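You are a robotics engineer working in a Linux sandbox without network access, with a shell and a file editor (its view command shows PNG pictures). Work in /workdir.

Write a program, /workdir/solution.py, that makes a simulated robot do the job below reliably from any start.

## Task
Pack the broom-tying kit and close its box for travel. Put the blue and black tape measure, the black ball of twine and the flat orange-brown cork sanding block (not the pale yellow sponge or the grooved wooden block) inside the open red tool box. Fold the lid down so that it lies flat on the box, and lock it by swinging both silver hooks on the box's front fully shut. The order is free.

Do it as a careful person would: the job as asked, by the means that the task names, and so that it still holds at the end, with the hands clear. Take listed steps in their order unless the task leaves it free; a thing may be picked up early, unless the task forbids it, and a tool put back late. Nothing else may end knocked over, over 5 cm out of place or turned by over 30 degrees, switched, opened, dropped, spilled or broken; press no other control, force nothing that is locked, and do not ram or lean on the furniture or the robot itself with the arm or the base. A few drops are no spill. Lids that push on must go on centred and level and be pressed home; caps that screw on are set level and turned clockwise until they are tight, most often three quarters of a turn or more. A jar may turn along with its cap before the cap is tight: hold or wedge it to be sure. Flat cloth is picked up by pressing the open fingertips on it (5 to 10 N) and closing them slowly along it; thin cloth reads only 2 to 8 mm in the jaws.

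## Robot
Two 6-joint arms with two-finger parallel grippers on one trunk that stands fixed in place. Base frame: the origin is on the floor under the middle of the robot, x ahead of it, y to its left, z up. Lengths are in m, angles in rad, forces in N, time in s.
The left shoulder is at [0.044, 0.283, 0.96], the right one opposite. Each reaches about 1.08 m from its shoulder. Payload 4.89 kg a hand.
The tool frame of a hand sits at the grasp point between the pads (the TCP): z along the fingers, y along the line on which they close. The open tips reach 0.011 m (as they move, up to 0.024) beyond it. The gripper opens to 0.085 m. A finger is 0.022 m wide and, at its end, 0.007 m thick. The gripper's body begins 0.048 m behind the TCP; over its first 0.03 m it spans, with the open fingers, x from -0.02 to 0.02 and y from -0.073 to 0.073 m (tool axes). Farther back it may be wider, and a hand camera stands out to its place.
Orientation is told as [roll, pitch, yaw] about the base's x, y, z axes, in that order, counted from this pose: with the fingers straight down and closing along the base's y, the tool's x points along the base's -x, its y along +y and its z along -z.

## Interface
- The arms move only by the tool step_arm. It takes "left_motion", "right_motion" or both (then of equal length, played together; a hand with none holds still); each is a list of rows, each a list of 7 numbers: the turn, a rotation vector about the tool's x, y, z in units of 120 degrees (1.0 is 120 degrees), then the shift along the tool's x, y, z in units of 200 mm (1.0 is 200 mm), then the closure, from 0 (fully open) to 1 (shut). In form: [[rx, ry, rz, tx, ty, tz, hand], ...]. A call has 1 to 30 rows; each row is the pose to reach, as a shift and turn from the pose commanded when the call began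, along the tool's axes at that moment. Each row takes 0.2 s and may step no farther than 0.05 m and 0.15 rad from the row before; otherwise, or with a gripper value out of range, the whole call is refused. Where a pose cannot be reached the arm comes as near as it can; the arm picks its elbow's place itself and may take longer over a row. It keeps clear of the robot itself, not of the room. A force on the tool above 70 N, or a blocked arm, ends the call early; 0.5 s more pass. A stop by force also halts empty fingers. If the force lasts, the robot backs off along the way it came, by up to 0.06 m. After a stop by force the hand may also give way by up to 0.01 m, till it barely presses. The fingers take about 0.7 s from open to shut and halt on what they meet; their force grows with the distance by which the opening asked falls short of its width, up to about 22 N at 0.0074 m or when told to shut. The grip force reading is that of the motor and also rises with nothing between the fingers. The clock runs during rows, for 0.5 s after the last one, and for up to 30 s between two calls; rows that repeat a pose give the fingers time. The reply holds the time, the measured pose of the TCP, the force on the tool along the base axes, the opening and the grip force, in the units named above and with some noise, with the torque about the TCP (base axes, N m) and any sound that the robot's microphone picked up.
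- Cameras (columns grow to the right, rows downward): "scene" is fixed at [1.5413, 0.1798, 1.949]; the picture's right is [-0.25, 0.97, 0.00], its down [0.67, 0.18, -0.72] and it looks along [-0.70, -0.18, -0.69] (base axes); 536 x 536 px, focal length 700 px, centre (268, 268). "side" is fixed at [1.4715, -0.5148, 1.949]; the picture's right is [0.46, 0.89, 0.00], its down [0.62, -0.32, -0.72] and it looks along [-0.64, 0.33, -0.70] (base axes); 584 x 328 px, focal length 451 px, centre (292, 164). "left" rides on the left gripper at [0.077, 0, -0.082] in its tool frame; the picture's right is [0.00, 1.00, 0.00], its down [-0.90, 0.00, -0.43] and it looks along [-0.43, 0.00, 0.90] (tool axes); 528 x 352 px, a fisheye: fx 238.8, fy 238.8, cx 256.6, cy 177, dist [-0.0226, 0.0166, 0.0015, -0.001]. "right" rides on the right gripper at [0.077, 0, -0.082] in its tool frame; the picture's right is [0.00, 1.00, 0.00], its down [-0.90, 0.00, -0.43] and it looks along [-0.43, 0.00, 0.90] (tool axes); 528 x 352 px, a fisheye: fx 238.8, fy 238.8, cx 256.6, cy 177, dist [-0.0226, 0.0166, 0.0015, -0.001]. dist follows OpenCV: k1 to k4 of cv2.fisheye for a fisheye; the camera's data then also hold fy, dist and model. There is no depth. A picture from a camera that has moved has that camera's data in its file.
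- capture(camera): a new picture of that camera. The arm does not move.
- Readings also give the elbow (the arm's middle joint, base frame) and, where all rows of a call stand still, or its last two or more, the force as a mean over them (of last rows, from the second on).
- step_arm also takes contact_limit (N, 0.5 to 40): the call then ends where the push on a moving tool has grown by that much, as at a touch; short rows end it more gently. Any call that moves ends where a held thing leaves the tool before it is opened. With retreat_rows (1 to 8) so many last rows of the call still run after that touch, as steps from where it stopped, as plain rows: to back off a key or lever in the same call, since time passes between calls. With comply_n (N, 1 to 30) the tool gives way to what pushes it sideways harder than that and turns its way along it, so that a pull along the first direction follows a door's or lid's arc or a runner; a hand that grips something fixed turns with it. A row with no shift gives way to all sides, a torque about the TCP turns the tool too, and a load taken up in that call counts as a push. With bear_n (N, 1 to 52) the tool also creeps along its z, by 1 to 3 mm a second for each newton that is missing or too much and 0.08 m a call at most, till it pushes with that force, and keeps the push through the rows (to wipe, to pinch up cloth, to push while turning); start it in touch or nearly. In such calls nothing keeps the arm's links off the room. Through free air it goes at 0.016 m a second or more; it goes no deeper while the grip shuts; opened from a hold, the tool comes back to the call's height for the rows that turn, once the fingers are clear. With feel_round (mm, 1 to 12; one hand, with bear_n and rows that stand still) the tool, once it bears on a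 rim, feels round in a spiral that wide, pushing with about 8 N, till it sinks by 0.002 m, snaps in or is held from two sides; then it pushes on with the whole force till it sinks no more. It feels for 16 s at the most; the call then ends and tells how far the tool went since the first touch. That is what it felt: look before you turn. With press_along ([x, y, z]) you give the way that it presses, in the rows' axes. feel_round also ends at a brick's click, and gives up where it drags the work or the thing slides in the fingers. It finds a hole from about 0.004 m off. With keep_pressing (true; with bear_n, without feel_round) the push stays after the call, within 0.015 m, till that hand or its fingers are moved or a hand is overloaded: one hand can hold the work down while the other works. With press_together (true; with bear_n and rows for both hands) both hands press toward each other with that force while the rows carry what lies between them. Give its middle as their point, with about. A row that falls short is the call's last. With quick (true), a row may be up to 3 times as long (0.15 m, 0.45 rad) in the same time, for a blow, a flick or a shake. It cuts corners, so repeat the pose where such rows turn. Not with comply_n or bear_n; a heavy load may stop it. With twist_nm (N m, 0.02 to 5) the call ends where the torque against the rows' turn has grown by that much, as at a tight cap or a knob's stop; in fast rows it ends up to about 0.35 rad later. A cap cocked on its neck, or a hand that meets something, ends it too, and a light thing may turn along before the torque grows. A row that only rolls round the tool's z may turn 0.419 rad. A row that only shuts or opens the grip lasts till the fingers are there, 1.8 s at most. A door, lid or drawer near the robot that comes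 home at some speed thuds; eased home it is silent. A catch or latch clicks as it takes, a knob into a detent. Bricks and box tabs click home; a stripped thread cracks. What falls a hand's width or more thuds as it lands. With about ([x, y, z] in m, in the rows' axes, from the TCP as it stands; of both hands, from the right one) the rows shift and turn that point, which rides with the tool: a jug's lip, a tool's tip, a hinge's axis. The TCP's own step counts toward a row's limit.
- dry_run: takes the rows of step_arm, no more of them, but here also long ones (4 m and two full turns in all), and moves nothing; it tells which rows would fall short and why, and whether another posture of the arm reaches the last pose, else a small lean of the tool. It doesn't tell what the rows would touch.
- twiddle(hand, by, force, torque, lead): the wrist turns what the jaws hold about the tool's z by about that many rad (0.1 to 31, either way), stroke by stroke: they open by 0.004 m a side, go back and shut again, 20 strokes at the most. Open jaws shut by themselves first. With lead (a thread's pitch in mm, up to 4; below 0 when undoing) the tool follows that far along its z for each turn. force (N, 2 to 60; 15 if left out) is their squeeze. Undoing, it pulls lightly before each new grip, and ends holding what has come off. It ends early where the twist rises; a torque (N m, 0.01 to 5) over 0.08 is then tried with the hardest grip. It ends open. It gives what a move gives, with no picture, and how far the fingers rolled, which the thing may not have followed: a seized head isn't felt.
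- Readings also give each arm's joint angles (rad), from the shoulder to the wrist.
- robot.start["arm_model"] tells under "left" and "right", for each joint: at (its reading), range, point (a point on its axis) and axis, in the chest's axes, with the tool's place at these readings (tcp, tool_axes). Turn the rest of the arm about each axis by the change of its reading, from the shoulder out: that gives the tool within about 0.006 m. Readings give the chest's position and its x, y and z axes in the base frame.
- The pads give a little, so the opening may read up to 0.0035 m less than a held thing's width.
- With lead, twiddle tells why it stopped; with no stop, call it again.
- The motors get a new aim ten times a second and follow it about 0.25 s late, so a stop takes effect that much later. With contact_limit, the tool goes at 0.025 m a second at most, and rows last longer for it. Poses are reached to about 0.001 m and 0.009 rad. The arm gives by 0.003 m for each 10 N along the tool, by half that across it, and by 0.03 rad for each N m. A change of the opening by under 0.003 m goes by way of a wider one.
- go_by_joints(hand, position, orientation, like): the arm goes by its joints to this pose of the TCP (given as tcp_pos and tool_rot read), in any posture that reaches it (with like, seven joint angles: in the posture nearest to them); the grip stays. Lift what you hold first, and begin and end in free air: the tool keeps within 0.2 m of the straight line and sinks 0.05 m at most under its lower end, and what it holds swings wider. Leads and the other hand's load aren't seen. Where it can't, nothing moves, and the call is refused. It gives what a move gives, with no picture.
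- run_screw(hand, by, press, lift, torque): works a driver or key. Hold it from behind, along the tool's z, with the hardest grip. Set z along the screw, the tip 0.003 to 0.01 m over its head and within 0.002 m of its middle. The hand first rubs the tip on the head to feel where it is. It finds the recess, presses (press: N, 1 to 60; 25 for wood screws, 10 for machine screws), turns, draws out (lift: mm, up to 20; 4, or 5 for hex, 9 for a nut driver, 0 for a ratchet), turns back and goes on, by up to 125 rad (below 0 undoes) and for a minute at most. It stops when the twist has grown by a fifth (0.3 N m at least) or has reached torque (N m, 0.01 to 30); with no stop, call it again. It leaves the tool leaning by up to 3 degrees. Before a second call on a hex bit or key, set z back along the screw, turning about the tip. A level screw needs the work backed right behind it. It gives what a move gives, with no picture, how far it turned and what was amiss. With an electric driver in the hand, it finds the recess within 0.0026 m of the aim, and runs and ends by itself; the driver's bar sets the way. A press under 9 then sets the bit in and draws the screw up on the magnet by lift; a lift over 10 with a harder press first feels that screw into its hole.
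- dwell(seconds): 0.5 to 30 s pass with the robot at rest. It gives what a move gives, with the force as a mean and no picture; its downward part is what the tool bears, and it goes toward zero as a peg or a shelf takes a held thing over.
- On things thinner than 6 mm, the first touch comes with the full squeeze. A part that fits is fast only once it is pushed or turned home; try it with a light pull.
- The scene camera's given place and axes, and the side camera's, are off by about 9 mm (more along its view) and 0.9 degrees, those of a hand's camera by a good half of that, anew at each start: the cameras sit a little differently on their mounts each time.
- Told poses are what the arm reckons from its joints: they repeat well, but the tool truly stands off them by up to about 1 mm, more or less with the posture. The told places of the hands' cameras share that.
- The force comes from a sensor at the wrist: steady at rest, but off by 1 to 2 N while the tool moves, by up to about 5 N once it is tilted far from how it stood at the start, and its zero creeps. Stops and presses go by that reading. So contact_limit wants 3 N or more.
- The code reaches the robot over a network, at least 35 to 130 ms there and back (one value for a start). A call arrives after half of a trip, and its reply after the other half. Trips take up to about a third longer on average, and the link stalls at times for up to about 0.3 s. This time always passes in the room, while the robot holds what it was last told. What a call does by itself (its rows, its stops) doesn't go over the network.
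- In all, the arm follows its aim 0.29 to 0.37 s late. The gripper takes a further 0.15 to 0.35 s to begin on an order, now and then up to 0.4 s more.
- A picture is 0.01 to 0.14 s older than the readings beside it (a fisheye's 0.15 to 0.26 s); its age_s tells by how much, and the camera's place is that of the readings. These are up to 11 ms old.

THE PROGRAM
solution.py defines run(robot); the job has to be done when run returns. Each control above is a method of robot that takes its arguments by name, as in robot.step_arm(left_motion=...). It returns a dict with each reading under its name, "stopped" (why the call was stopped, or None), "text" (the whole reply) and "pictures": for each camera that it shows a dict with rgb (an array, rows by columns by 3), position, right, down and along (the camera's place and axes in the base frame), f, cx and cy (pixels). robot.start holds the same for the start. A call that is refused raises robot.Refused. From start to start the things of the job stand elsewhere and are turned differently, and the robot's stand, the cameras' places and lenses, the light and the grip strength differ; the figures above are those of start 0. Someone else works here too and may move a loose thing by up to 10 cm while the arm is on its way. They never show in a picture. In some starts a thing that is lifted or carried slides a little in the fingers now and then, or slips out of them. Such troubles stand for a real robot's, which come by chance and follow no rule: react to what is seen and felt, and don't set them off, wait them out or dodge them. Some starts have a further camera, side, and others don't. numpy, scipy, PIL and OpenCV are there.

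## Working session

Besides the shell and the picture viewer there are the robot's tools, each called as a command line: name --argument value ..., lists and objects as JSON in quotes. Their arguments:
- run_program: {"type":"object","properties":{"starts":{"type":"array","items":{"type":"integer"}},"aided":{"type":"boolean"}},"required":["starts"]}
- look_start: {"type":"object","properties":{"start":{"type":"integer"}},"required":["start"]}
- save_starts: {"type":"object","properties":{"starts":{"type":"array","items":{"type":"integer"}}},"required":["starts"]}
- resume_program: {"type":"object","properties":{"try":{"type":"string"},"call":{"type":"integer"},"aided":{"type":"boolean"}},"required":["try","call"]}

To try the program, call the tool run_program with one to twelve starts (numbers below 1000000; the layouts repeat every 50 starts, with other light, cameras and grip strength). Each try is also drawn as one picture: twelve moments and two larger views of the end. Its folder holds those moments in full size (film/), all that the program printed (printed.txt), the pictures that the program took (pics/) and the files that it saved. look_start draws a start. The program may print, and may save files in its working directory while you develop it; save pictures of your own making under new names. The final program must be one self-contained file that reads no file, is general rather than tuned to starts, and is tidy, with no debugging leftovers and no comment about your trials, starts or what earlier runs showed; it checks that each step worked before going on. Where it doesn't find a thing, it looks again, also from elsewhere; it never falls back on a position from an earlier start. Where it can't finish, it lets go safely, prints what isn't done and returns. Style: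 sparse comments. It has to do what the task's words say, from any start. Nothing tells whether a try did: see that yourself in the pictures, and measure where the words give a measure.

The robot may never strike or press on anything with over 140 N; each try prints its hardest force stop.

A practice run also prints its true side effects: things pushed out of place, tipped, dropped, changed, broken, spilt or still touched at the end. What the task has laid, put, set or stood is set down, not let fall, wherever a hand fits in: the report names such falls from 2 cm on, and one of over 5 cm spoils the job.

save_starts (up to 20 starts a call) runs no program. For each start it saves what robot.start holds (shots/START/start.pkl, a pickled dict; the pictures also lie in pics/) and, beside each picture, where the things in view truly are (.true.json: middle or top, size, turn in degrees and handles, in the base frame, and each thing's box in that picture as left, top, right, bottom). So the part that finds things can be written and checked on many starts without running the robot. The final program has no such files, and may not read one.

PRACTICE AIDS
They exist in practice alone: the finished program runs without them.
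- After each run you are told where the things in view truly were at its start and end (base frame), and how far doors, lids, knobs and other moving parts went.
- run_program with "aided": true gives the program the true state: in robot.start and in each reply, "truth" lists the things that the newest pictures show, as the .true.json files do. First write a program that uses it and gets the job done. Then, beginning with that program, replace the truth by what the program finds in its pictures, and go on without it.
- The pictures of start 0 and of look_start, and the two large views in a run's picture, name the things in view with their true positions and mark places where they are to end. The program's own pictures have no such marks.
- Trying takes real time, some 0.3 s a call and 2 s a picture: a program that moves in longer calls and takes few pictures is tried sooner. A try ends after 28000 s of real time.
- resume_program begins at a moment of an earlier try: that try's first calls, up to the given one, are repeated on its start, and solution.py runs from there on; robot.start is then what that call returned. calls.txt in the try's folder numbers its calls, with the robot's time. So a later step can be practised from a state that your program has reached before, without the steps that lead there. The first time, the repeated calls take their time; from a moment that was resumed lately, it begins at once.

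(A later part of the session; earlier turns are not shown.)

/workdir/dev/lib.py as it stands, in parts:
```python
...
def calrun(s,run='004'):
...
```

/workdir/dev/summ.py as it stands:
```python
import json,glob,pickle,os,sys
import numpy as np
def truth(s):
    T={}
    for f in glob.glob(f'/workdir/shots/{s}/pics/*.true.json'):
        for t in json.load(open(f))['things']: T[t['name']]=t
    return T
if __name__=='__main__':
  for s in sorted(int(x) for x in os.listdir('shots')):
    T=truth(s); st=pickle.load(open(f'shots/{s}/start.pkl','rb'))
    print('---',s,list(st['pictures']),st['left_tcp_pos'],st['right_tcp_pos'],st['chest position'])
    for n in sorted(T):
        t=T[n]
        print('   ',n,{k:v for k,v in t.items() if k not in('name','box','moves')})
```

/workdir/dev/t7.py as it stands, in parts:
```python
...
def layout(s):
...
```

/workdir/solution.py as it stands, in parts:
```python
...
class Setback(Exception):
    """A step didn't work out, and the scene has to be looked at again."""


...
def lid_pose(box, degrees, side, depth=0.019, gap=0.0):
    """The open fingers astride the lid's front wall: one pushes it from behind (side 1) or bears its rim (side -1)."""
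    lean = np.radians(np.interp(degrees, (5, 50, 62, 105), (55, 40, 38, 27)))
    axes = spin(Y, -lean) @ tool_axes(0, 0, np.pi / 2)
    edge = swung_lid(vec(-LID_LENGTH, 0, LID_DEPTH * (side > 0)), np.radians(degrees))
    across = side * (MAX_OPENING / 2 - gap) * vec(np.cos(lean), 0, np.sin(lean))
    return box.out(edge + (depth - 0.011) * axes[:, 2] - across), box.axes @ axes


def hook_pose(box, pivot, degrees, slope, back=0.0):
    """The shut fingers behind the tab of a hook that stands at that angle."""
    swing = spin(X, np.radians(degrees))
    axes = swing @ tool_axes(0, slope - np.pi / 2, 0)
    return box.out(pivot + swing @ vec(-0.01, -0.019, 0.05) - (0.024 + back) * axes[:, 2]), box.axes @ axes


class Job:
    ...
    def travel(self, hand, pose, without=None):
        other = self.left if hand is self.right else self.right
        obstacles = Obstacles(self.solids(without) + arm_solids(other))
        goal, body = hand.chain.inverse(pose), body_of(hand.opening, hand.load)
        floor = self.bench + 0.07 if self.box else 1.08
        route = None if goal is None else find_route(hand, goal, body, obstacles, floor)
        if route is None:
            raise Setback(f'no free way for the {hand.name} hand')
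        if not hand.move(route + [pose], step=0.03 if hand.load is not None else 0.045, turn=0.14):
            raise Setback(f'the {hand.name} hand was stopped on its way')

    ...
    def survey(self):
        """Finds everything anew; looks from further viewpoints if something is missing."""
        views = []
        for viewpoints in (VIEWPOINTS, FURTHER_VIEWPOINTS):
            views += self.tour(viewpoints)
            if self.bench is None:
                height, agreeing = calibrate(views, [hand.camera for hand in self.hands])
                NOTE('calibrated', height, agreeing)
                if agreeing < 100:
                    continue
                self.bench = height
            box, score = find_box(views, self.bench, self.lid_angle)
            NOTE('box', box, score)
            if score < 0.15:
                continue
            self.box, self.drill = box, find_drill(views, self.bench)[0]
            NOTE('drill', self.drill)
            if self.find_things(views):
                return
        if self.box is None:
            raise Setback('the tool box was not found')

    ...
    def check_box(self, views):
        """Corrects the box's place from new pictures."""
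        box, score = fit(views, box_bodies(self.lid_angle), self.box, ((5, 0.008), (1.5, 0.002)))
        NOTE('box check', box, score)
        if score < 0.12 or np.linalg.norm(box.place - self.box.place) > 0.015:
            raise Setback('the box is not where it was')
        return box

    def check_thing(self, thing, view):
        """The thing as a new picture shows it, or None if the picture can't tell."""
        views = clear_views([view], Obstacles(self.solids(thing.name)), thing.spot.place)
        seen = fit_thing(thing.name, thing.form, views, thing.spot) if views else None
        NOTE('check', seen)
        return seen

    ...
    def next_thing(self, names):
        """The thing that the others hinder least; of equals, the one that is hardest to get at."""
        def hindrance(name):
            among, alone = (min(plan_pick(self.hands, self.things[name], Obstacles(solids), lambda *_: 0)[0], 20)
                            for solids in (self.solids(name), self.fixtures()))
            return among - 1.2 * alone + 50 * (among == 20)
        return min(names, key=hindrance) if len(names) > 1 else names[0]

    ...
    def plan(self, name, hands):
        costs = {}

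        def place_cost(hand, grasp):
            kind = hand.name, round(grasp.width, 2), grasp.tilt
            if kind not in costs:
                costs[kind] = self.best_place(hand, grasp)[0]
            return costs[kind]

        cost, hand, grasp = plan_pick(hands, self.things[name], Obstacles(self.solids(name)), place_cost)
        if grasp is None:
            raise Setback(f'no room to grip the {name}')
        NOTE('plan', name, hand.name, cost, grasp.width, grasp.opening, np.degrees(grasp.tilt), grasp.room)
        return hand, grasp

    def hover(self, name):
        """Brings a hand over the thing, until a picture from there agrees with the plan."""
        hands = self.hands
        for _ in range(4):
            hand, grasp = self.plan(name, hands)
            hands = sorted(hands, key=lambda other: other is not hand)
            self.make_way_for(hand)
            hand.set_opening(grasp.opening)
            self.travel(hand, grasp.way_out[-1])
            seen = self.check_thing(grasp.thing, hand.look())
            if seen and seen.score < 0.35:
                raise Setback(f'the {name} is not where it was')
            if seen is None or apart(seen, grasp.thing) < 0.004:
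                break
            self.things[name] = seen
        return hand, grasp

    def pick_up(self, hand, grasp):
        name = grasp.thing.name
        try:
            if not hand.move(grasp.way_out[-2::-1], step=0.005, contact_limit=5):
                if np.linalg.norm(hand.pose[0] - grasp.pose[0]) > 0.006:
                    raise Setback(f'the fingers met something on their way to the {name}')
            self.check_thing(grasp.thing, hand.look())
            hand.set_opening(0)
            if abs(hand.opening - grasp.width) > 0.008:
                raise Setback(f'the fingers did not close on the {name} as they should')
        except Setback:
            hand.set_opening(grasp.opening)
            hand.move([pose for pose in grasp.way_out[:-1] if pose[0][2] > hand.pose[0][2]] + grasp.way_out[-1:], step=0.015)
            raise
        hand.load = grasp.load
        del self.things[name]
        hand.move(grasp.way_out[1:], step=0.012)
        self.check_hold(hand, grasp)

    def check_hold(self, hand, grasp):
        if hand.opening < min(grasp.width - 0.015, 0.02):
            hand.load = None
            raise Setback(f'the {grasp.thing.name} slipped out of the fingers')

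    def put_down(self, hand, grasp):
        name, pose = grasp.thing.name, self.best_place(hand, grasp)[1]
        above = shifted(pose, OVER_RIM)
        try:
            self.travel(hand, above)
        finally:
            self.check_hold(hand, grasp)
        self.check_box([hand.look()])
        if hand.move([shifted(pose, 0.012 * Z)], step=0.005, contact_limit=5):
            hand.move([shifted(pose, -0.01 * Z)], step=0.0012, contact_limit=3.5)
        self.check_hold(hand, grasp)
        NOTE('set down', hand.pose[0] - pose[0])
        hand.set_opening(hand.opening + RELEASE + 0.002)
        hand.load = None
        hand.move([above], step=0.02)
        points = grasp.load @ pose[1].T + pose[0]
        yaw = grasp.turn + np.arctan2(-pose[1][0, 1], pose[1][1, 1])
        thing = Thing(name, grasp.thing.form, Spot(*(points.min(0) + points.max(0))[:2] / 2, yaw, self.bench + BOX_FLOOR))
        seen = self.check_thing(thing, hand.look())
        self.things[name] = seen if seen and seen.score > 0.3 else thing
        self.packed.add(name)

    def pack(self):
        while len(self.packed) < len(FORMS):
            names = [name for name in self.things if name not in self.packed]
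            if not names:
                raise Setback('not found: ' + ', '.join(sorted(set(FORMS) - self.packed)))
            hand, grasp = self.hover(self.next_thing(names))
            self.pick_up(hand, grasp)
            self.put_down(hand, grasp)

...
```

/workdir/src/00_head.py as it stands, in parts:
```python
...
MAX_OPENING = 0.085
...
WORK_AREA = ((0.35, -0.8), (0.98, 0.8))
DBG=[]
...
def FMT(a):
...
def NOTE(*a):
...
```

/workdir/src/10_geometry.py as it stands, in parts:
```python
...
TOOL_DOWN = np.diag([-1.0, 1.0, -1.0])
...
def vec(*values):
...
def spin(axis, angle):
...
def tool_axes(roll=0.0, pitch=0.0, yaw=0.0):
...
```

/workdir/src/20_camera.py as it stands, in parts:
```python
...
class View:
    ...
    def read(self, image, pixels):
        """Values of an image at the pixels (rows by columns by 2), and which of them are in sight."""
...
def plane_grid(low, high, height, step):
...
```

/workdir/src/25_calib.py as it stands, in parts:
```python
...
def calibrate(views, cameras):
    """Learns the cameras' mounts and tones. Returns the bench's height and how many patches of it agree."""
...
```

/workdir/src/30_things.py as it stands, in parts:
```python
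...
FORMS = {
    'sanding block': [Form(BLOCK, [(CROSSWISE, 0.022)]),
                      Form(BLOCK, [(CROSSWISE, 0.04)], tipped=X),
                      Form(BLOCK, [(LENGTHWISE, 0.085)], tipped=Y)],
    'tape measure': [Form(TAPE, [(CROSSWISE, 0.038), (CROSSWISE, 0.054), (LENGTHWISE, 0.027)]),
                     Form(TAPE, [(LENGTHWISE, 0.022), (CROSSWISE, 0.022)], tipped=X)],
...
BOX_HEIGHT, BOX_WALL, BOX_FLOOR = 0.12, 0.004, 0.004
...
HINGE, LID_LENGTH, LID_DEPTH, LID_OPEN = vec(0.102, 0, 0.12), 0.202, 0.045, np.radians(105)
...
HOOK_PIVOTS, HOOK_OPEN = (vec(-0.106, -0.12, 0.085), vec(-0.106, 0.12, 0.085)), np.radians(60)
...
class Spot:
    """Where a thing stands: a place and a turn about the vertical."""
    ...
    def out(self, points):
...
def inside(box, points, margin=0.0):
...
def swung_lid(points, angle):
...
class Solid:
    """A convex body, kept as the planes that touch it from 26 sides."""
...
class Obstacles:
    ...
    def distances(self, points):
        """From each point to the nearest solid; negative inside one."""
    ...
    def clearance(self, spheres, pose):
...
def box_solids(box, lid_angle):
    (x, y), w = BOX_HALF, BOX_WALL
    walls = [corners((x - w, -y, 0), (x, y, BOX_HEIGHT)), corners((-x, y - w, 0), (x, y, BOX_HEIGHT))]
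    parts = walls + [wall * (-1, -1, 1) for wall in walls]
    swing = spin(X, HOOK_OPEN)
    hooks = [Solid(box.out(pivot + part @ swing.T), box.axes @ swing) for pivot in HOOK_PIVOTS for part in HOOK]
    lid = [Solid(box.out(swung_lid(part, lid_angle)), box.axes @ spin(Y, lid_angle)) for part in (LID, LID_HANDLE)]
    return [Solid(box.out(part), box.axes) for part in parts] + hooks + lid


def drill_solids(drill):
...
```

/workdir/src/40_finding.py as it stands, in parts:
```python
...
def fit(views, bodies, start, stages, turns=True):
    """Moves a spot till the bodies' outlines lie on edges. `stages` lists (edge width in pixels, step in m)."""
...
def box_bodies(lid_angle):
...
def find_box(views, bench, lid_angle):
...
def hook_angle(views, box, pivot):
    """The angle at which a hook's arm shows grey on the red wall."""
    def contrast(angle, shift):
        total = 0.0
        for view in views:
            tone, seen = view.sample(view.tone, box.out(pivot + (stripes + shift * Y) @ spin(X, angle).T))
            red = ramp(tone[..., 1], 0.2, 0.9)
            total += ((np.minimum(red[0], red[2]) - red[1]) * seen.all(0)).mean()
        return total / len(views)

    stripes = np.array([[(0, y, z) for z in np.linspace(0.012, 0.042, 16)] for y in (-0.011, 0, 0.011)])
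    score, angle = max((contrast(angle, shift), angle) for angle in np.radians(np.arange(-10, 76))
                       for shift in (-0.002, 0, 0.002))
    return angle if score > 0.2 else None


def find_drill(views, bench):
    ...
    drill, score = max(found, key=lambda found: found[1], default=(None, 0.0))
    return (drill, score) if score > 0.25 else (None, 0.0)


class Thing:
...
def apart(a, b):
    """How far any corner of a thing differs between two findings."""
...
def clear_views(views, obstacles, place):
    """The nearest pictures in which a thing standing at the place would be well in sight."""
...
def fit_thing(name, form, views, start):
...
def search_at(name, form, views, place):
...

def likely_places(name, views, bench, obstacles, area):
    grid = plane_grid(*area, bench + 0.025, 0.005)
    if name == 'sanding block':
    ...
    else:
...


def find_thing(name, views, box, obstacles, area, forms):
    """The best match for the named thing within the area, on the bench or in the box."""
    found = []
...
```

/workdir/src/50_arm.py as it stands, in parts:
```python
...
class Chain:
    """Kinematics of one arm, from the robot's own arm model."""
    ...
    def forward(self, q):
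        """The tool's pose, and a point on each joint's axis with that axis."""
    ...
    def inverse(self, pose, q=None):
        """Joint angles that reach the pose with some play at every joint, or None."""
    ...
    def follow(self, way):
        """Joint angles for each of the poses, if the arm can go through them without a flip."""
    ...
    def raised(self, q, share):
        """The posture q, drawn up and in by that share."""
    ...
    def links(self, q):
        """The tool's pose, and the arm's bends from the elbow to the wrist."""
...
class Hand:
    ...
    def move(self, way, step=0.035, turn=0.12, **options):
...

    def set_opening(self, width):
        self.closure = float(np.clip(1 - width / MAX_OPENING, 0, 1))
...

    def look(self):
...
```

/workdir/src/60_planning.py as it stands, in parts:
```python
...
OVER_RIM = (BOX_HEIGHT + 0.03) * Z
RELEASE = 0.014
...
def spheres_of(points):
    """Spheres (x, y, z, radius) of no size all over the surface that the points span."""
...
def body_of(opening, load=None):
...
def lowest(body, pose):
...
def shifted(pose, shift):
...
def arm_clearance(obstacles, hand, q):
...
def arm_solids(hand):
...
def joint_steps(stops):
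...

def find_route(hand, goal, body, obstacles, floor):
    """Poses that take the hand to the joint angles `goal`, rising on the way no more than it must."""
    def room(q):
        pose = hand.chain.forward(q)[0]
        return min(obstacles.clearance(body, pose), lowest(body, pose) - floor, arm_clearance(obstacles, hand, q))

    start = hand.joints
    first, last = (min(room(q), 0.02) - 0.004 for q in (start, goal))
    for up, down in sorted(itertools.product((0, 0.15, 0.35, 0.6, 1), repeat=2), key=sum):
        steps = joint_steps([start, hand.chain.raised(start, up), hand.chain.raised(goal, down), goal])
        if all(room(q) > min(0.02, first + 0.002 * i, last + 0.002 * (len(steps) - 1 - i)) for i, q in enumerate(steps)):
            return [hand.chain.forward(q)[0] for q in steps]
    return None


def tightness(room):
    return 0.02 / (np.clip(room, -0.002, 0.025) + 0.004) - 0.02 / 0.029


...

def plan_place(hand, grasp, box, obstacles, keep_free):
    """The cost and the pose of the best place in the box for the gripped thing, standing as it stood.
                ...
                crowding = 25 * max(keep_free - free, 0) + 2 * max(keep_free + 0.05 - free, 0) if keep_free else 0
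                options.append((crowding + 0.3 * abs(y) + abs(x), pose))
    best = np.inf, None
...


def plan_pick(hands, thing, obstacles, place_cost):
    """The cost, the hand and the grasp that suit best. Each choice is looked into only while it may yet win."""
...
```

View /workdir/view/a.png

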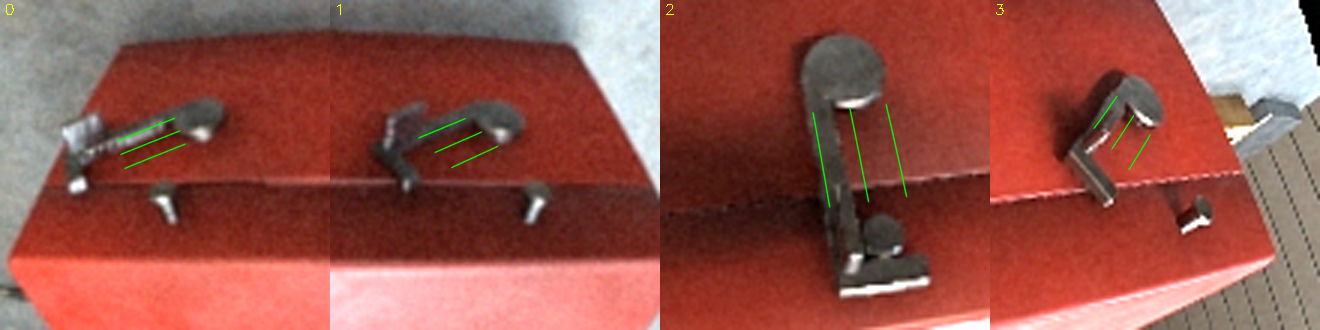

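```bash
cd /workdir; export OMP_NUM_THREADS=1 OPENBLAS_NUM_THREADS=1; python3 - <<'E'
p='src/40_finding.py'; s=open(p).read()
s=s.replace("np.linspace(0.012, 0.042, 16)] for y in (-0.011, 0, 0.011)])","np.linspace(0.014, 0.042, 15)] for y in (-0.0185, -0.0085, 0.0015)])")
s=s.replace("    return angle if score > 0.2 else None","    DBG[:] = [score]\n    return angle if score > 0.2 else None")
open(p,'w').write(s)
E
cat > dev/t12.py <<'E'
from lib import *
h,V=calrun(1,'008'); A={os.path.basename(v.file)[:3]:v for v in V['left']+V['right']}
box=Spot(0.75,0.15,0,h)
for k in ('145','164','177'):
    for b in (box,Spot(0.7475,0.1485,0,h),Spot(0.752,0.153,0,h),Spot(0.746,0.147,0,h)):
        print(k,[(None if (a:=hook_angle([A[k]],b,p)) is None else round(np.degrees(a)),round(float(DBG[0]),2)) for p in HOOK_PIVOTS])
E
python3 dev/t12.py
```

```text
145 [(62, 0.44), (70, 0.47)]
145 [(61, 0.45), (67, 0.47)]
145 [(70, 0.33), (72, 0.49)]
145 [(56, 0.37), (61, 0.44)]
164 [(62, 0.57), (69, 0.52)]
164 [(61, 0.58), (65, 0.53)]
164 [(68, 0.37), (71, 0.54)]
164 [(56, 0.53), (61, 0.52)]
177 [(-1, 0.66), (62, 0.77)]
177 [(-3, 0.64), (61, 0.72)]
177 [(12, 0.66), (64, 0.76)]
177 [(-5, 0.63), (61, 0.7)]
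```

```bash
cd /workdir; export OMP_NUM_THREADS=1 OPENBLAS_NUM_THREADS=1; cp src/70_job.py dev/70_job_old.py; python3 - <<'E'
p='src/40_finding.py'; s=open(p).read()
i=s.index('def find_thing(')
s=s[:i]+'''def sightings(name, views, box, obstacles):
    """Possible places of the named thing, on the bench or in the box. One picture alone counts for less."""
    found = []
    for place in likely_places(name, views, box.place[2], obstacles):
        place[2] = box.place[2] + BOX_FLOOR * inside(box, place)
        clear = clear_views(views, obstacles, place)
        for form in FORMS[name] if clear else ():
            found.append(search_at(name, form, clear, place))
            found[-1].score *= 1 if len(clear) > 1 else 0.8
    return [thing for thing in found if obstacles.distances(thing.centre) > 0.005]
'''
s=s.replace('''def likely_places(name, views, bench, obstacles, area):
    grid = plane_grid(*area, bench + 0.025, 0.005)''','''def likely_places(name, views, bench, obstacles):
    grid = plane_grid(*WORK_AREA, bench + 0.025, 0.005)''')
open(p,'w').write(s)

p='src/30_things.py'; s=open(p).read()
s=s.replace('''    swing = spin(X, HOOK_OPEN)
    hooks = [Solid(box.out(pivot + part @ swing.T), box.axes @ swing) for pivot in HOOK_PIVOTS for part in HOOK]
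''','''    swings = [spin(X, HOOK_OPEN)] + [np.eye(3)] * (lid_angle == 0)
    hooks = [Solid(box.out(pivot + part @ swing.T), box.axes @ swing)
             for pivot in HOOK_PIVOTS for part in HOOK for swing in swings]
''')
open(p,'w').write(s)

p='src/60_planning.py'; s=open(p).read()
old=s[s.index('def find_route('):s.index('def tightness(')]
new='''def find_route(hand, goal, body, obstacles, floor):
    """Poses that take the hand to the joint angles `goal`, rising on the way no more than it must."""
    def room(q):
        pose = hand.chain.forward(q)[0]
        return min(obstacles.clearance(body, pose), lowest(body, pose) - floor, arm_clearance(obstacles, hand, q))

    start = hand.joints
    first, last = (room(q) - 0.004 for q in (start, goal))
    for margin in (0.035, 0.02):
        for up, down in sorted(itertools.product((0, 0.15, 0.35, 0.6, 1), repeat=2), key=sum):
            steps = joint_steps([start, hand.chain.raised(start, up), hand.chain.raised(goal, down), goal])
            if all(room(q) > min(margin, min(first, margin - 0.004) + 0.002 * i,
                                 min(last, margin - 0.004) + 0.002 * (len(steps) - 1 - i)) for i, q in enumerate(steps)):
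                return [hand.chain.forward(q)[0] for q in steps]
    return None


'''
s=s.replace(old,new)
s=s.replace('''def plan_place(hand, grasp, box, obstacles, keep_free):''','''def plan_place(hand, grasp, box, obstacles, keep_free, shunned):''')
s=s.replace('''                options.append((crowding + 0.3 * abs(y) + abs(x), pose))''','''                failures = sum(np.linalg.norm(place - pose[0]) < 0.06 for place, _ in shunned)
                options.append((crowding + 2 * failures + 0.3 * abs(y) + abs(x), pose))''')
open(p,'w').write(s)

p='src/50_arm.py'; s=open(p).read()
s=s.replace('''    def set_opening(self, width):''','''    def back_off(self, distance):
        place, axes = self.pose
        self.move([(place - distance * axes[:, 2], axes)], step=0.015)

    def set_opening(self, width):''')
open(p,'w').write(s)
E
cat > src/70_job.py <<'E'
# ---------------------------------------------------------------- the job

# Viewpoints as (x, y, z, pitch, yaw) of the tool; those of the box count from the box.
VIEWPOINTS = {
    'left': [(0.55, 0.15, 1.22, 0, 0), (0.55, 0.22, 1.2, 0, 1), (0.55, 0.3, 1.14, -0.55, 0),
             (0.55, 0.4, 1.2, 0, -1), (0.5, 0.5, 1.22, 0, -0.6)],
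    'right': [(0.55, -0.1, 1.2, 0, 0), (0.62, -0.15, 1.2, 0, -1), (0.52, -0.25, 1.14, -0.55, 0),
              (0.62, -0.35, 1.2, 0, 1), (0.55, -0.42, 1.2, 0, 0)]}
FURTHER_VIEWPOINTS = {
    'left': [(0.68, 0.1, 1.23, 0, -1.4), (0.68, 0.3, 1.23, 0, 1.4), (0.42, 0.2, 1.15, 0.2, 0), (0.65, 0.55, 1.2, 0, 0)],
    'right': [(0.42, -0.1, 1.15, 0.2, 0), (0.74, -0.1, 1.21, 0, -1.5), (0.76, -0.25, 1.19, -0.2, 0),
              (0.6, -0.6, 1.17, 0, 0.8), (0.42, -0.45, 1.15, 0.2, 0)]}
BOX_VIEWPOINTS = [(-0.03, 0.08, 0.35, 0, 0.9), (-0.03, -0.08, 0.35, 0, -0.9), (-0.2, 0, 0.28, -0.4, 0)]
PARKED = {'left': (0.42, 0.58, 1.27, 0, -0.3), 'right': (0.42, -0.6, 1.27, 0, 0.3)}
HOOK_NAMES = 'right hook', 'left hook'


class Setback(Exception):
    """A step didn't work out, and the scene has to be looked at again."""


def viewpoint(x, y, z, pitch, yaw):
    return vec(x, y, z), tool_axes(0, pitch, yaw)


def alike(a, b):
    """Whether two poses put the fingers in the same places."""
    return np.linalg.norm(a[0] - b[0]) < 0.012 and abs(a[1][:, 1] @ b[1][:, 1]) > 0.98


def lid_pose(box, degrees, side, depth=0.019, gap=0.0):
    """The open fingers astride the lid's front wall: one pushes it from behind (side 1) or bears its rim (side -1)."""
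    lean = np.radians(np.interp(degrees, (5, 50, 62, 105), (55, 40, 38, 27)))
    axes = spin(Y, -lean) @ tool_axes(0, 0, np.pi / 2)
    edge = swung_lid(vec(-LID_LENGTH, 0, LID_DEPTH * (side > 0)), np.radians(degrees))
    across = side * (MAX_OPENING / 2 - gap) * vec(np.cos(lean), 0, np.sin(lean))
    return box.out(edge + (depth - 0.011) * axes[:, 2] - across), box.axes @ axes


def hook_pose(box, pivot, slope, degrees, back=0.0):
    """The shut fingers behind the tab of a hook that stands at that angle."""
    swing = spin(X, np.radians(degrees))
    axes = swing @ tool_axes(0, slope - np.pi / 2, 0)
    return box.out(pivot + swing @ vec(-0.01, -0.019, 0.05) - (0.024 + back) * axes[:, 2]), box.axes @ axes


class Job:
    def __init__(self, robot):
        self.hands = self.right, self.left = Hand(robot, 'right'), Hand(robot, 'left')
        self.troubles = Setback, robot.Refused
        self.bench = self.box = self.drill = None
        self.lid_angle = LID_OPEN
        self.things, self.expected, self.unconfirmed, self.shunned = {}, {}, [], []
        self.handled, self.packed, self.locked = set(), set(), set()

    # ------------------------------------------------------------ getting about

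    def fixtures(self):
        return box_solids(self.box, self.lid_angle) + drill_solids(self.drill) if self.box else []

    def solids(self, without=None):
        return self.fixtures() + [thing.solid for name, thing in self.things.items() if name != without]

    def other(self, hand):
        return self.left if hand is self.right else self.right

    def travel(self, hand, pose):
        obstacles = Obstacles(self.solids() + arm_solids(self.other(hand)))
        goal, body = hand.chain.inverse(pose), body_of(hand.opening, hand.load)
        floor = self.bench + 0.06 if self.box else 1.07
        route = None if goal is None else find_route(hand, goal, body, obstacles, floor)
        if route is None:
            raise Setback(f'no free way for the {hand.name} hand')
        if not hand.move(route + [pose], step=0.045 if hand.load is None else 0.03, turn=0.14):
            raise Setback(f'the {hand.name} hand was stopped on its way')

    def park(self, hand):
        pose = viewpoint(*PARKED[hand.name])
        if np.linalg.norm(hand.pose[0] - pose[0]) > 0.02:
            self.travel(hand, pose)

    def can_follow(self, hand, way):
        joints, obstacles = hand.chain.follow(way), Obstacles(self.solids())
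        return joints and all(arm_clearance(obstacles, hand, q) > 0.01
                              and hand.chain.links(q)[1][:, 2].min() > self.bench + 0.08 for q in joints)

    # ------------------------------------------------------------ looking

    def pictures(self, hand, poses):
        self.park(self.other(hand))
        if hand.opening < 0.08:
            hand.set_opening(MAX_OPENING)
        views = []
        for pose in poses:
            try:
                self.travel(hand, pose)
            except Setback as setback:
                print('Missed a viewpoint:', setback)
            views.append(hand.look())
        return views

    def survey(self):
        """Finds everything anew; looks from further viewpoints if something is missing."""
        views, score = [], 0.0
        for viewpoints in (VIEWPOINTS, FURTHER_VIEWPOINTS):
            for hand in (self.left, self.right):
                views += self.pictures(hand, [viewpoint(*point) for point in viewpoints[hand.name]])
            if self.bench is None:
                height, agreeing = calibrate(views, [hand.camera for hand in self.hands])
                NOTE('calibrated', height, agreeing)
                if agreeing < 100:
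                    continue
                self.bench = height
            box, score, lid_angle = max(((*find_box(views, self.bench, angle), angle) for angle in (LID_OPEN, 0)),
                                        key=lambda found: found[1])
            NOTE('box', box, score, lid_angle)
            if score < 0.15:
                continue
            self.box, self.lid_angle, self.drill = box, lid_angle, find_drill(views, self.bench) or self.drill
            NOTE('drill', self.drill)
            if lid_angle == 0 or self.find_things(views + (self.look_at_box() if self.handled else [])):
                return
        if score < 0.15:
            raise Setback('the tool box was not found')

    def credence(self, thing):
        """A sighting's score, with what is known from before."""
        near = np.linalg.norm(thing.centre - self.expected.get(thing.name, np.inf)) < 0.15
        tipped = thing.form.tipped * (0.04 if thing.name in self.handled else 0.12)
        belied = any(other.name == thing.name and np.linalg.norm(other.centre - thing.centre) < 0.01
                     for other in self.unconfirmed)
        return thing.score + 0.15 * near - tipped - 0.2 * belied

    def find_things(self, views):
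        """A thing that was set down in the box counts as packed unless it is clearly seen elsewhere."""
        obstacles = Obstacles(self.fixtures())
        for name in FORMS:
            found = sorted(sightings(name, views, self.box, obstacles), key=self.credence, reverse=True)
            NOTE('found', *found[:1], '| next', *[t for t in found if np.linalg.norm(t.centre - found[0].centre) > 0.04][:1])
            leaves = found and name in self.packed and not inside(self.box, found[0].centre)
            if found and self.credence(found[0]) > (0.58 if leaves else 0.44):
                self.note(found[0])
            elif name not in self.packed:
                self.things.pop(name, None)
        return len(self.things) == len(FORMS)

    def note(self, thing):
        self.things[thing.name], self.expected[thing.name] = thing, thing.centre
        (self.packed.add if inside(self.box, thing.centre) else self.packed.discard)(thing.name)

    def check_box(self, views, lid_angles):
        """The box and its lid's angle as new pictures show them, near where the box was."""
        box, score, lid_angle = max(((*fit(views, box_bodies(angle), self.box, ((5, 0.008), (1.5, 0.002))), angle)
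                                     for angle in lid_angles), key=lambda found: found[1])
        NOTE('box check', box, score, lid_angle)
        if score < 0.12 or np.linalg.norm(box.place - self.box.place) > 0.015:
            raise Setback('the box is not where it was')
        return box, lid_angle

    def look_at_box(self):
        poses = [viewpoint(*point) for point in BOX_VIEWPOINTS]
        views = self.pictures(self.left, [(self.box.out(place), self.box.axes @ axes) for place, axes in poses])
        self.box, self.lid_angle = self.check_box(views, (LID_OPEN, 0))
        return views

    def check_thing(self, thing, view):
        """The thing as a new picture shows it, or None if the picture can't tell."""
        views = clear_views([view], Obstacles(self.solids(thing.name)), thing.spot.place)
        seen = fit_thing(thing.name, thing.form, views, thing.spot) if views else None
        NOTE('check', seen)
        return seen

    # ------------------------------------------------------------ packing

    def next_thing(self, names):
        """The thing that the others hinder least; of equals, the one that is hardest to get at."""
        def hindrance(name):
            among, alone = (min(plan_pick(self.hands, self.things[name], Obstacles(solids), lambda *_: 0)[0], 20)
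                            for solids in (self.solids(name), self.fixtures()))
            return among - 1.2 * alone + 50 * (among == 20)
        return min(names, key=hindrance) if len(names) > 1 else names[0]

    def best_place(self, hand, grasp):
        name = grasp.thing.name
        keep_free = sum(forms[0].size[:2].min() + 0.05 for other, forms in FORMS.items()
                        if other != name and other not in self.packed)
        return plan_place(hand, grasp, self.box, Obstacles(self.solids(name)), keep_free, self.shunned)

    def plan(self, name, hands):
        costs = {}

        def further_cost(hand, grasp):
            kind = hand.name, round(grasp.width, 2), grasp.tilt
            if kind not in costs:
                costs[kind] = self.best_place(hand, grasp)[0]
            return costs[kind] + 2 * sum(alike(grasp.pose, pose) for pose in self.shunned)

        cost, hand, grasp = plan_pick(hands, self.things[name], Obstacles(self.solids(name)), further_cost)
        if grasp is None:
            raise Setback(f'no room to grip the {name}')
        NOTE('plan', name, hand.name, cost, grasp.width, grasp.opening, np.degrees(grasp.tilt), grasp.room)
        return hand, grasp

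    def hover(self, name):
        """Brings a hand over the thing, until a picture from there agrees with the plan."""
        hands = self.hands
        for _ in range(4):
            hand, grasp = self.plan(name, hands)
            hands = hand, self.other(hand)
            self.park(self.other(hand))
            hand.set_opening(grasp.opening)
            self.travel(hand, grasp.way_out[-1])
            seen = self.check_thing(grasp.thing, hand.look())
            if seen and seen.score < 0.35:
                self.unconfirmed.append(grasp.thing)
                raise Setback(f'the {name} is not where it was')
            if seen is None or apart(seen, grasp.thing) < 0.004:
                break
            self.note(seen)
        return hand, grasp

    def pick_up(self, hand, grasp):
        name = grasp.thing.name
        hand.move(grasp.way_out[-2::-1], step=0.005, contact_limit=5)
        arrived = np.linalg.norm(hand.pose[0] - grasp.pose[0]) < 0.006
        if arrived:
            self.handled.add(name)
            hand.set_opening(0)
        if not arrived or not -0.009 < hand.opening - grasp.width < 0.006:
            hand.set_opening(grasp.opening)
            self.withdraw(hand, grasp.way_out)
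            self.shunned.append(grasp.pose)
            raise Setback(f'the fingers did not close on the {name}' if arrived else 'the fingers met something')
        hand.load = grasp.load
        del self.things[name]
        hand.move(grasp.way_out[1:], step=0.012)
        self.check_hold(hand, grasp, grasp.way_out)

    def withdraw(self, hand, way_out):
        nearest = int(np.argmin([np.linalg.norm(place - hand.pose[0]) for place, _ in way_out]))
        hand.move(way_out[nearest + 1:] or way_out[-1:], step=0.015)

    def check_hold(self, hand, grasp, way_out=None):
        if hand.reply['stopped']:
            hand.set_opening(0)
        if hand.opening < 0.02:
            hand.load = None
            self.expected[grasp.thing.name] = vec(*hand.pose[0][:2], grasp.thing.centre[2])
            if way_out:
                self.withdraw(hand, way_out)
            raise Setback(f'the {grasp.thing.name} slipped out of the fingers')

    def lower(self, hand, pose):
        """Lowers the load toward the pose till it rests. Returns how far above the pose that is."""
        if hand.move([shifted(pose, 0.018 * Z)], step=0.005, contact_limit=5):
            hand.move([shifted(pose, -0.012 * Z)], step=0.0012, contact_limit=3.5)
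        if hand.pose[0][2] > pose[0][2] + 0.005 and hand.opening > 0.02:
            hand.move([shifted(pose, -0.012 * Z)], step=0.0012, contact_limit=6)
        return hand.pose[0][2] - pose[0][2]

    def release(self, hand, way_out):
        hand.set_opening(hand.opening + RELEASE + 0.002)
        hand.load = None
        self.withdraw(hand, way_out)

    def put_in(self, hand, grasp, pose):
        way_out = [pose, shifted(pose, OVER_RIM / 2), shifted(pose, OVER_RIM)]
        try:
            self.travel(hand, way_out[-1])
        finally:
            self.check_hold(hand, grasp)
        self.check_box([hand.look()], [LID_OPEN])
        gap = self.lower(hand, pose)
        NOTE('set down', hand.pose[0] - pose[0])
        self.check_hold(hand, grasp, way_out)
        if gap > 0.04:
            self.shunned.append(pose)
            hand.move(way_out[-1:], step=0.015)
            self.check_hold(hand, grasp, way_out)
            raise Setback('something is in the way in the box')
        self.release(hand, way_out)
        points = grasp.load @ pose[1].T + pose[0]
        yaw = grasp.turn + np.arctan2(-pose[1][0, 1], pose[1][1, 1])
        spot = Spot(*(points.min(0) + points.max(0))[:2] / 2, yaw, self.bench + BOX_FLOOR)
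        thing = Thing(grasp.thing.name, grasp.thing.form, spot)
        seen = self.check_thing(thing, hand.look())
        self.note(seen if seen and seen.score > 0.35 else thing)

    def put_back(self, hand, grasp):
        try:
            self.travel(hand, grasp.way_out[-1])
        finally:
            self.check_hold(hand, grasp)
        hand.move(grasp.way_out[-2::-1], step=0.003, contact_limit=5)
        self.check_hold(hand, grasp, grasp.way_out)
        self.release(hand, grasp.way_out)

    def let_go(self):
        """Sets down what a hand still holds, right where it is."""
        for hand in self.hands:
            if hand.load is not None:
                start = hand.pose
                depth = lowest(spheres_of(hand.load), start) - self.bench
                self.lower(hand, shifted(start, -depth * Z))
                self.release(hand, [start])

    def pack(self):
        self.survey()
        while len(self.packed) < len(FORMS):
            names = [name for name in self.things if name not in self.packed]
            if not names or self.lid_angle == 0:
                raise Setback('not found: ' + ', '.join(sorted(set(FORMS) - self.packed)))
            hand, grasp = self.hover(self.next_thing(names))
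            pose = self.best_place(hand, grasp)[1]
            if pose is None:
                raise Setback(f'no room in the box for the {grasp.thing.name}')
            self.pick_up(hand, grasp)
            try:
                self.put_in(hand, grasp, pose)
            finally:
                if hand.load is not None:
                    self.put_back(hand, grasp)
        self.find_things(self.look_at_box())
        if len(self.packed) < len(FORMS):
            raise Setback('a thing is outside the box')

    # ------------------------------------------------------------ closing

    def close_lid(self):
        pose = functools.partial(lid_pose, self.box)
        ready, astride = pose(105, 1, -0.04, 0.01), pose(105, 1, gap=0.01)
        push, bear = [pose(a, 1) for a in range(105, 61, -3)], [pose(a, -1) for a in range(48, 7, -3)]
        hand = next((hand for hand in (self.left, self.right) if self.can_follow(hand, [ready] + bear[::4])), None)
        if hand is None:
            raise Setback('the lid is out of reach')
        self.park(self.other(hand))
        hand.set_opening(MAX_OPENING)
        self.travel(hand, ready)
        if hand.move([astride], step=0.005, contact_limit=5) and hand.move(push) and hand.move(bear):
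            hand.move([pose(5, -1, 0.012), pose(3.6, -1, 0.007)], step=0.003)
            hand.move([pose(0.5, -1, 0), pose(-1, -1, -0.004)], step=0.001)
            self.lid_angle = 0
        hand.back_off(0.05)
        self.look_at_box()
        if self.lid_angle:
            raise Setback('the lid is not down')

    def shut_hook(self, pivot):
        """Pushes a hook round to its stop. Returns whether it felt the stop, and a picture of the box's front."""
        for hand, slope in itertools.product(self.hands, np.radians((45, 35, 55))):
            pose = functools.partial(hook_pose, self.box, pivot, slope)
            approach, retreat = [pose(30, 0.13), pose(50, 0.1), pose(69, 0.05)], [pose(8), pose(8, 0.07)]
            if self.can_follow(hand, approach + [pose(a) for a in (69, 40, 15, -9)] + retreat):
                break
        else:
            raise Setback('a hook is out of reach')
        self.park(self.other(hand))
        hand.set_opening(0)
        self.travel(hand, approach[0])
        if not (hand.move(approach[1:], step=0.025) and hand.move([pose(69)], step=0.005, contact_limit=5)):
            hand.back_off(0.07)
            raise Setback('the fingers met something on their way to a hook')
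        if hand.move([pose(a) for a in range(66, 11, -3)], contact_limit=6):
            hand.move([pose(a) for a in range(11, -10, -1)], contact_limit=4)
        reached = min(range(-9, 70), key=lambda a: np.linalg.norm(pose(a)[0] - hand.pose[0]))
        NOTE('hook felt', reached)
        hand.move([pose(reached + 8), pose(reached + 8, 0.04), retreat[-1]], step=0.015)
        hand.set_opening(MAX_OPENING)
        return reached < 7, hand.look()

    def lock(self):
        for name, pivot in zip(HOOK_NAMES, HOOK_PIVOTS):
            if name not in self.locked:
                felt, view = self.shut_hook(pivot)
                angle = hook_angle([view], self.check_box([view], [0])[0], pivot)
                NOTE('hook seen', angle and np.degrees(angle), DBG)
                if not felt or angle is None or angle > np.radians(9):
                    raise Setback(f'the {name} is not fully shut')
                self.locked.add(name)

    # ------------------------------------------------------------ all of it

    def undone(self):
        return ([f'the {name} is not in the box' for name in FORMS if name not in self.packed]
                + ['the lid is not down'] * bool(self.lid_angle)
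                + [f'the {name} is not shut' for name in HOOK_NAMES if name not in self.locked])

    def attempt(self, again):
        self.let_go()
        if self.lid_angle:
            self.pack()
        elif again:
            self.survey()
            self.look_at_box()
        if self.lid_angle:
            self.close_lid()
        self.lock()

    def work(self):
        for count in range(12):
            try:
                self.attempt(count > 0)
                break
            except self.troubles as trouble:
                print('Setback:', trouble)
                NOTE('SETBACK', trouble)
        for step in (self.let_go, *(functools.partial(self.park, hand) for hand in self.hands)):
            try:
                step()
            except self.troubles as trouble:
                print('Setback:', trouble)
        print('Not done: ' + '; '.join(self.undone()) if self.undone() else 'Done: packed, closed and locked.')


def run(robot):
    Job(robot).work()
E
python3 - <<'E'
p='/workdir/src/40_finding.py'; s=open(p).read()
s=s.replace("    return (drill, score) if score > 0.25 else (None, 0.0)","    return drill if score > 0.25 else None")
open(p,'w').write(s)
E
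cat > dev/t13.py <<'E'
from lib import *
from t7 import layout
class R:
    Refused=RuntimeError
    def __init__(s,st): s.start=st
def setq(hand,q):
    pose=hand.chain.forward(q)[0]; r=dict(hand.reply); j=list(r[hand.name+'_joint angles'])
    for k,i in enumerate(Chain.JOINTS): j[i]=q[k]
    r[hand.name+'_joint angles']=j; r[hand.name+'_tcp_pos']=pose[0]; r[hand.name+'_tool_rot']=Rotation.from_matrix(pose[1]@TOOL_DOWN).as_euler('xyz'); r['stopped']=None; hand.reply=r
def play(self,poses,**o):
    q=self.joints
    for p in poses:
        q=self.chain.inverse(p,q)
        if q is None: print('   IKFAIL',self.name,p[0].round(3)); return False
        self.worst=max(getattr(self,'worst',0),abs(q[4]-np.pi/2))
    setq(self,q); self.reply[self.name+'_grip_width']=(1-self.closure)*MAX_OPENING; self.rows=getattr(self,'rows',0)+len(poses); return True
Hand.play=play; Hand.look=lambda s:None
Job.check_box=lambda s,v,a:(s.box,s.lid_angle)
seen=set()
for s in map(int,sys.argv[1:]):
    hands,box,drill,things=layout(s); key=tuple(box.place.round(2)),round(box.yaw,1),tuple(drill.place.round(2))
    if key in seen: continue
    seen.add(key)
    j=Job(R(hands[0].robot.start)); j.box,j.drill,j.bench=box,drill,0.86; t=time.time(); out=[]
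    try:
        j.look_at_box(); j.close_lid()
        for p in HOOK_PIVOTS:
            j.right.rows=j.left.rows=0; j.right.worst=0; j.shut_hook(p); out.append((j.right.rows,j.left.rows,round(j.right.worst,2)))
        for h in j.hands: j.park(h)
    except Setback as e: out.append(e)
    print(s,FMT(box),out,round(time.time()-t,1),flush=True)
E
python3 dev/t13.py $(seq 0 39)
```

```text
Traceback (most recent call last):
  File "/workdir/dev/t13.py", line 26, in <module>
    j.look_at_box(); j.close_lid()
    ~~~~~~~~~~~~~^^
  File "/workdir/src/70_job.py", line 162, in look_at_box
    views = self.pictures(self.left, [(self.box.out(place), self.box.axes @ axes) for place, axes in poses])
  File "/workdir/src/70_job.py", line 90, in pictures
    self.park(self.other(hand))
    ~~~~~~~~~^^^^^^^^^^^^^^^^^^
  File "/workdir/src/70_job.py", line 80, in park
    self.travel(hand, pose)
    ~~~~~~~~~~~^^^^^^^^^^^^
  File "/workdir/src/70_job.py", line 68, in travel
    obstacles = Obstacles(self.solids() + arm_solids(self.other(hand)))
                          ~~~~~~~~~~~^^
  File "/workdir/src/70_job.py", line 62, in solids
    return self.fixtures() + [thing.solid for name, thing in self.things.items() if name != without]
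           ~~~~~~~~~~~~~^^
  File "/workdir/src/70_job.py", line 59, in fixtures
    return box_solids(self.box, self.lid_angle) + drill_solids(self.drill) if self.box else []
           ~~~~~~~~~~^^^^^^^^^^^^^^^^^^^^^^^^^^
  File "/workdir/src/30_things.py", line 120, in box_solids
    swings = [spin(X, HOOK_OPEN)] + [np.eye(3)] * (lid_angle == 0)
                                    ~~~~~~~~~~~~^~~~~~~~~~~~~~~~~~
TypeError: can't multiply sequence by non-int of type 'numpy.bool'
```

```bash
cd /workdir; export OMP_NUM_THREADS=1 OPENBLAS_NUM_THREADS=1; sed -i 's/    swings = \[spin(X, HOOK_OPEN)\] + \[np.eye(3)\] \* (lid_angle == 0)/    swings = [spin(X, angle) for angle in ((HOOK_OPEN,) if lid_angle else (HOOK_OPEN, 0))]/' src/30_things.py; python3 dev/t13.py $(seq 0 39)
```

```text
0 (0.7500,0.1500,0.0) [(0, 93, 0), (0, 87, 0)] 0.8
2 (0.7000,0.1000,0.0) [(0, 94, 0), Setback('a hook is out of reach')] 0.6
3 (0.7000,0.2000,0.0) [(0, 95, 0), (0, 87, 0)] 0.9
Missed a viewpoint: no free way for the left hand
Missed a viewpoint: no free way for the left hand
   IKFAIL left [0.6   0.121 0.963]
4 (0.7500,0.1000,0.0) [(0, 93, 0), Setback('the fingers met something on their way to a hook')] 0.7
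6 (0.6500,0.2000,0.0) [(0, 96, 0), (0, 91, 0)] 0.7
7 (0.6500,0.1000,0.0) [(0, 94, 0), (0, 86, 0)] 0.8
11 (0.6500,0.1500,0.0) [(0, 95, 0), Setback('a hook is out of reach')] 0.5
   IKFAIL left [0.547 0.168 0.964]
13 (0.7000,0.1500,0.0) [(0, 94, 0), Setback('the fingers met something on their way to a hook')] 0.6
14 (0.7500,0.2000,0.0) [(0, 94, 0), (0, 87, 0)] 0.5
22 (0.6960,0.2130,-1.0) [(0, 96, 0), (0, 87, 0)] 0.5
27 (0.7570,0.1600,-2.0) [(0, 94, 0), (0, 87, 0)] 0.6
29 (0.6820,0.2490,-3.0) [(0, 98, 0), (0, 86, 0)] 0.6
38 (0.7420,0.2020,-2.0) [(0, 95, 0), (0, 87, 0)] 0.6
```

```bash
cd /workdir; export OMP_NUM_THREADS=1 OPENBLAS_NUM_THREADS=1; cat > dev/t14.py <<'E'
from lib import *
from t7 import layout
np.set_printoptions(precision=2,suppress=True,linewidth=200)
hands,box,drill,things=layout(2)
O=Obstacles(box_solids(box,0)+drill_solids(drill))
for hand in hands:
  for pivot in HOOK_PIVOTS:
    print(hand.name,pivot[1]); q=None
    for a,b in ((30,.13),(50,.1),(69,.05),(69,0),(40,0),(15,0),(-9,0),(8,.07)):
        p=hook_pose(box,pivot,np.radians(45),a,b); q=hand.chain.inverse(p,q)
        print('  ',a,b,q, None if q is None else (round(arm_clearance(O,hand,q),3),hand.chain.links(q)[1][:,2]-0.86))
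E
python3 dev/t14.py
```

```text
right -0.12
   30 0.13 [ 0.31 -0.18  2.4   3.12  1.45  0.59] (np.float32(0.304), array([0.52, 0.28, 0.28, 0.36]))
   50 0.1 [0.06 0.06 2.56 3.64 1.05 0.74] (np.float32(0.277), array([0.52, 0.18, 0.18, 0.27]))
   69 0.05 [0.01 0.56 2.47 4.26 0.86 1.08] (np.float32(0.241), array([0.46, 0.07, 0.07, 0.17]))
   69 0 [0.11 0.63 2.33 4.22 0.95 1.12] (np.float32(0.194), array([0.44, 0.06, 0.06, 0.15]))
   40 0 [0.27 0.3  2.29 3.57 1.32 0.7 ] (np.float32(0.18), array([0.51, 0.17, 0.17, 0.26]))
   15 0 [0.47 0.23 2.12 3.16 1.73 0.51] (np.float32(0.191), array([0.51, 0.24, 0.24, 0.31]))
   -9 0 [0.64 0.31 1.92 2.85 2.11 0.4 ] (np.float32(0.164), array([0.51, 0.26, 0.26, 0.32]))
   8 0.07 [0.57 0.07 2.11 2.93 1.87 0.51] (np.float32(0.247), array([0.52, 0.3 , 0.3 , 0.37]))
right 0.12
   30 0.13 [0.82 0.28 1.9  3.06 1.85 0.91] (np.float32(0.192), array([0.51, 0.28, 0.28, 0.36]))
   50 0.1 [0.69 0.41 2.08 3.58 1.6  1.05] (np.float32(0.165), array([0.49, 0.18, 0.18, 0.27]))
   69 0.05 [0.62 0.7  2.01 4.02 1.44 1.27] (np.float32(0.115), array([0.42, 0.07, 0.07, 0.17]))
   69 0 [0.63 0.79 1.86 3.96 1.45 1.27] (np.float32(0.081), array([0.4 , 0.06, 0.06, 0.15]))
   40 0 [0.72 0.59 1.78 3.37 1.7  0.95] (np.float32(0.073), array([0.45, 0.17, 0.17, 0.26]))
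   15 0 [0.82 0.58 1.56 2.87 1.98 0.78] (np.float32(0.101), array([0.45, 0.24, 0.24, 0.31]))
   -9 0 [0.92 0.7  1.25 2.41 2.25 0.69] (np.float32(0.136), array([0.43, 0.28, 0.28, 0.32]))
   8 0.07 [0.9  0.49 1.53 2.65 2.09 0.79] (np.float32(0.176), array([0.48, 0.31, 0.31, 0.37]))
left -0.12
   30 0.13 [1.   0.46 1.47 2.07 2.47 0.7 ] (np.float32(0.231), array([0.48, 0.35, 0.35, 0.36]))
   50 0.1 [1.02 0.67 1.28 1.75 2.66 0.76] (np.float32(0.173), array([0.43, 0.29, 0.29, 0.27]))
   69 0.05 [0.99 0.83 1.18 1.44 2.83 0.86] (np.float32(0.11), array([0.39, 0.22, 0.22, 0.17]))
   69 0 None None
   40 0 [0.87 0.63 1.5  2.32 2.56 0.47] (np.float32(0.101), array([0.44, 0.24, 0.24, 0.26]))
   15 0 [0.78 0.47 1.69 2.66 2.25 0.49] (np.float32(0.139), array([0.48, 0.26, 0.26, 0.31]))
   -9 0 [0.65 0.34 1.91 2.98 1.92 0.58] (np.float32(0.131), array([0.5 , 0.26, 0.26, 0.32]))
   8 0.07 [0.81 0.31 1.76 2.61 2.19 0.58] (np.float32(0.208), array([0.5 , 0.32, 0.32, 0.37]))
left 0.12
   30 0.13 [0.7  0.03 2.11 2.6  2.38 0.27] (np.float32(0.24), array([0.52, 0.32, 0.32, 0.36]))
   50 0.1 [0.78 0.28 2.03 2.58 2.65 0.24] (np.float32(0.167), array([0.51, 0.24, 0.24, 0.27]))
   69 0.05 None None
   69 0 [ 0.66  0.63  2.    3.18  2.84 -0.31] (np.float32(0.102), array([0.44, 0.1 , 0.1 , 0.15]))
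   40 0 [ 0.56  0.35  2.1   3.03  2.43 -0.02] (np.float32(0.118), array([0.5 , 0.2 , 0.2 , 0.26]))
   15 0 [0.38 0.14 2.21 3.06 2.02 0.11] (np.float32(0.166), array([0.52, 0.24, 0.24, 0.31]))
   -9 0 [0.14 0.01 2.33 3.14 1.56 0.21] (np.float32(0.196), array([0.53, 0.25, 0.25, 0.32]))
   8 0.07 [ 0.38 -0.08  2.26  2.9   1.93  0.18] (np.float32(0.239), array([0.52, 0.3 , 0.3 , 0.37]))
```

```bash
cd /workdir; export OMP_NUM_THREADS=1 OPENBLAS_NUM_THREADS=1; python3 - <<'E'
p='src/70_job.py'; s=open(p).read()
s=s.replace('''    swing = spin(X, np.radians(degrees))
    axes = swing @ tool_axes(0, slope - np.pi / 2, 0)
    return box.out(pivot + swing @ vec(-0.01, -0.019, 0.05) - (0.024 + back) * axes[:, 2]), box.axes @ axes''','''    tip = pivot + spin(X, np.radians(degrees)) @ vec(-0.01, -0.019, 0.05)
    axes = spin(X, np.radians(min(degrees, 45))) @ tool_axes(0, slope - np.pi / 2, 0)
    return box.out(tip - (0.024 + back) * axes[:, 2]), box.axes @ axes''')
s=s.replace("[pose(30, 0.13), pose(50, 0.1), pose(69, 0.05)]","[pose(45, 0.12), pose(78, 0.05)]")
s=s.replace("for a in (69, 40, 15, -9)]","for a in (78, 45, 15, -9)]")
s=s.replace("hand.move([pose(69)], step=0.005","hand.move([pose(78)], step=0.005")
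s=s.replace("range(66, 11, -3)","range(75, 11, -3)").replace("range(-9, 70)","range(-9, 79)")
open(p,'w').write(s)
E
python3 dev/t13.py $(seq 0 39)
```

```text
0 (0.7500,0.1500,0.0) [(119, 30, np.float64(0.55)), (89, 0, np.float64(0.67))] 0.9
2 (0.7000,0.1000,0.0) [(119, 33, np.float64(0.54)), (90, 0, np.float64(0.68))] 0.9
3 (0.7000,0.2000,0.0) [(120, 27, np.float64(0.61)), (90, 0, np.float64(0.71))] 1.0
Missed a viewpoint: no free way for the left hand
Missed a viewpoint: no free way for the left hand
4 (0.7500,0.1000,0.0) [(119, 32, np.float64(0.51)), (90, 0, np.float64(0.66))] 0.8
6 (0.6500,0.2000,0.0) [(120, 28, np.float64(0.64)), (90, 0, np.float64(0.73))] 0.9
7 (0.6500,0.1000,0.0) [(118, 34, np.float64(0.57)), (91, 0, np.float64(0.7))] 0.9
11 (0.6500,0.1500,0.0) [(120, 32, np.float64(0.61)), (90, 0, np.float64(0.72))] 0.9
13 (0.7000,0.1500,0.0) [(120, 30, np.float64(0.58)), (90, 0, np.float64(0.7))] 0.9
14 (0.7500,0.2000,0.0) [(119, 27, np.float64(0.58)), (89, 0, np.float64(0.69))] 1.0
22 (0.6960,0.2130,-1.0) [(121, 26, np.float64(0.64)), (90, 0, np.float64(0.72))] 0.9
27 (0.7570,0.1600,-2.0) [(120, 28, np.float64(0.58)), (90, 0, np.float64(0.69))] 0.7
29 (0.6820,0.2490,-3.0) [(124, 23, np.float64(0.68)), (90, 0, np.float64(0.75))] 0.9
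38 (0.7420,0.2020,-2.0) [(120, 26, np.float64(0.62)), (90, 0, np.float64(0.71))] 0.6
```

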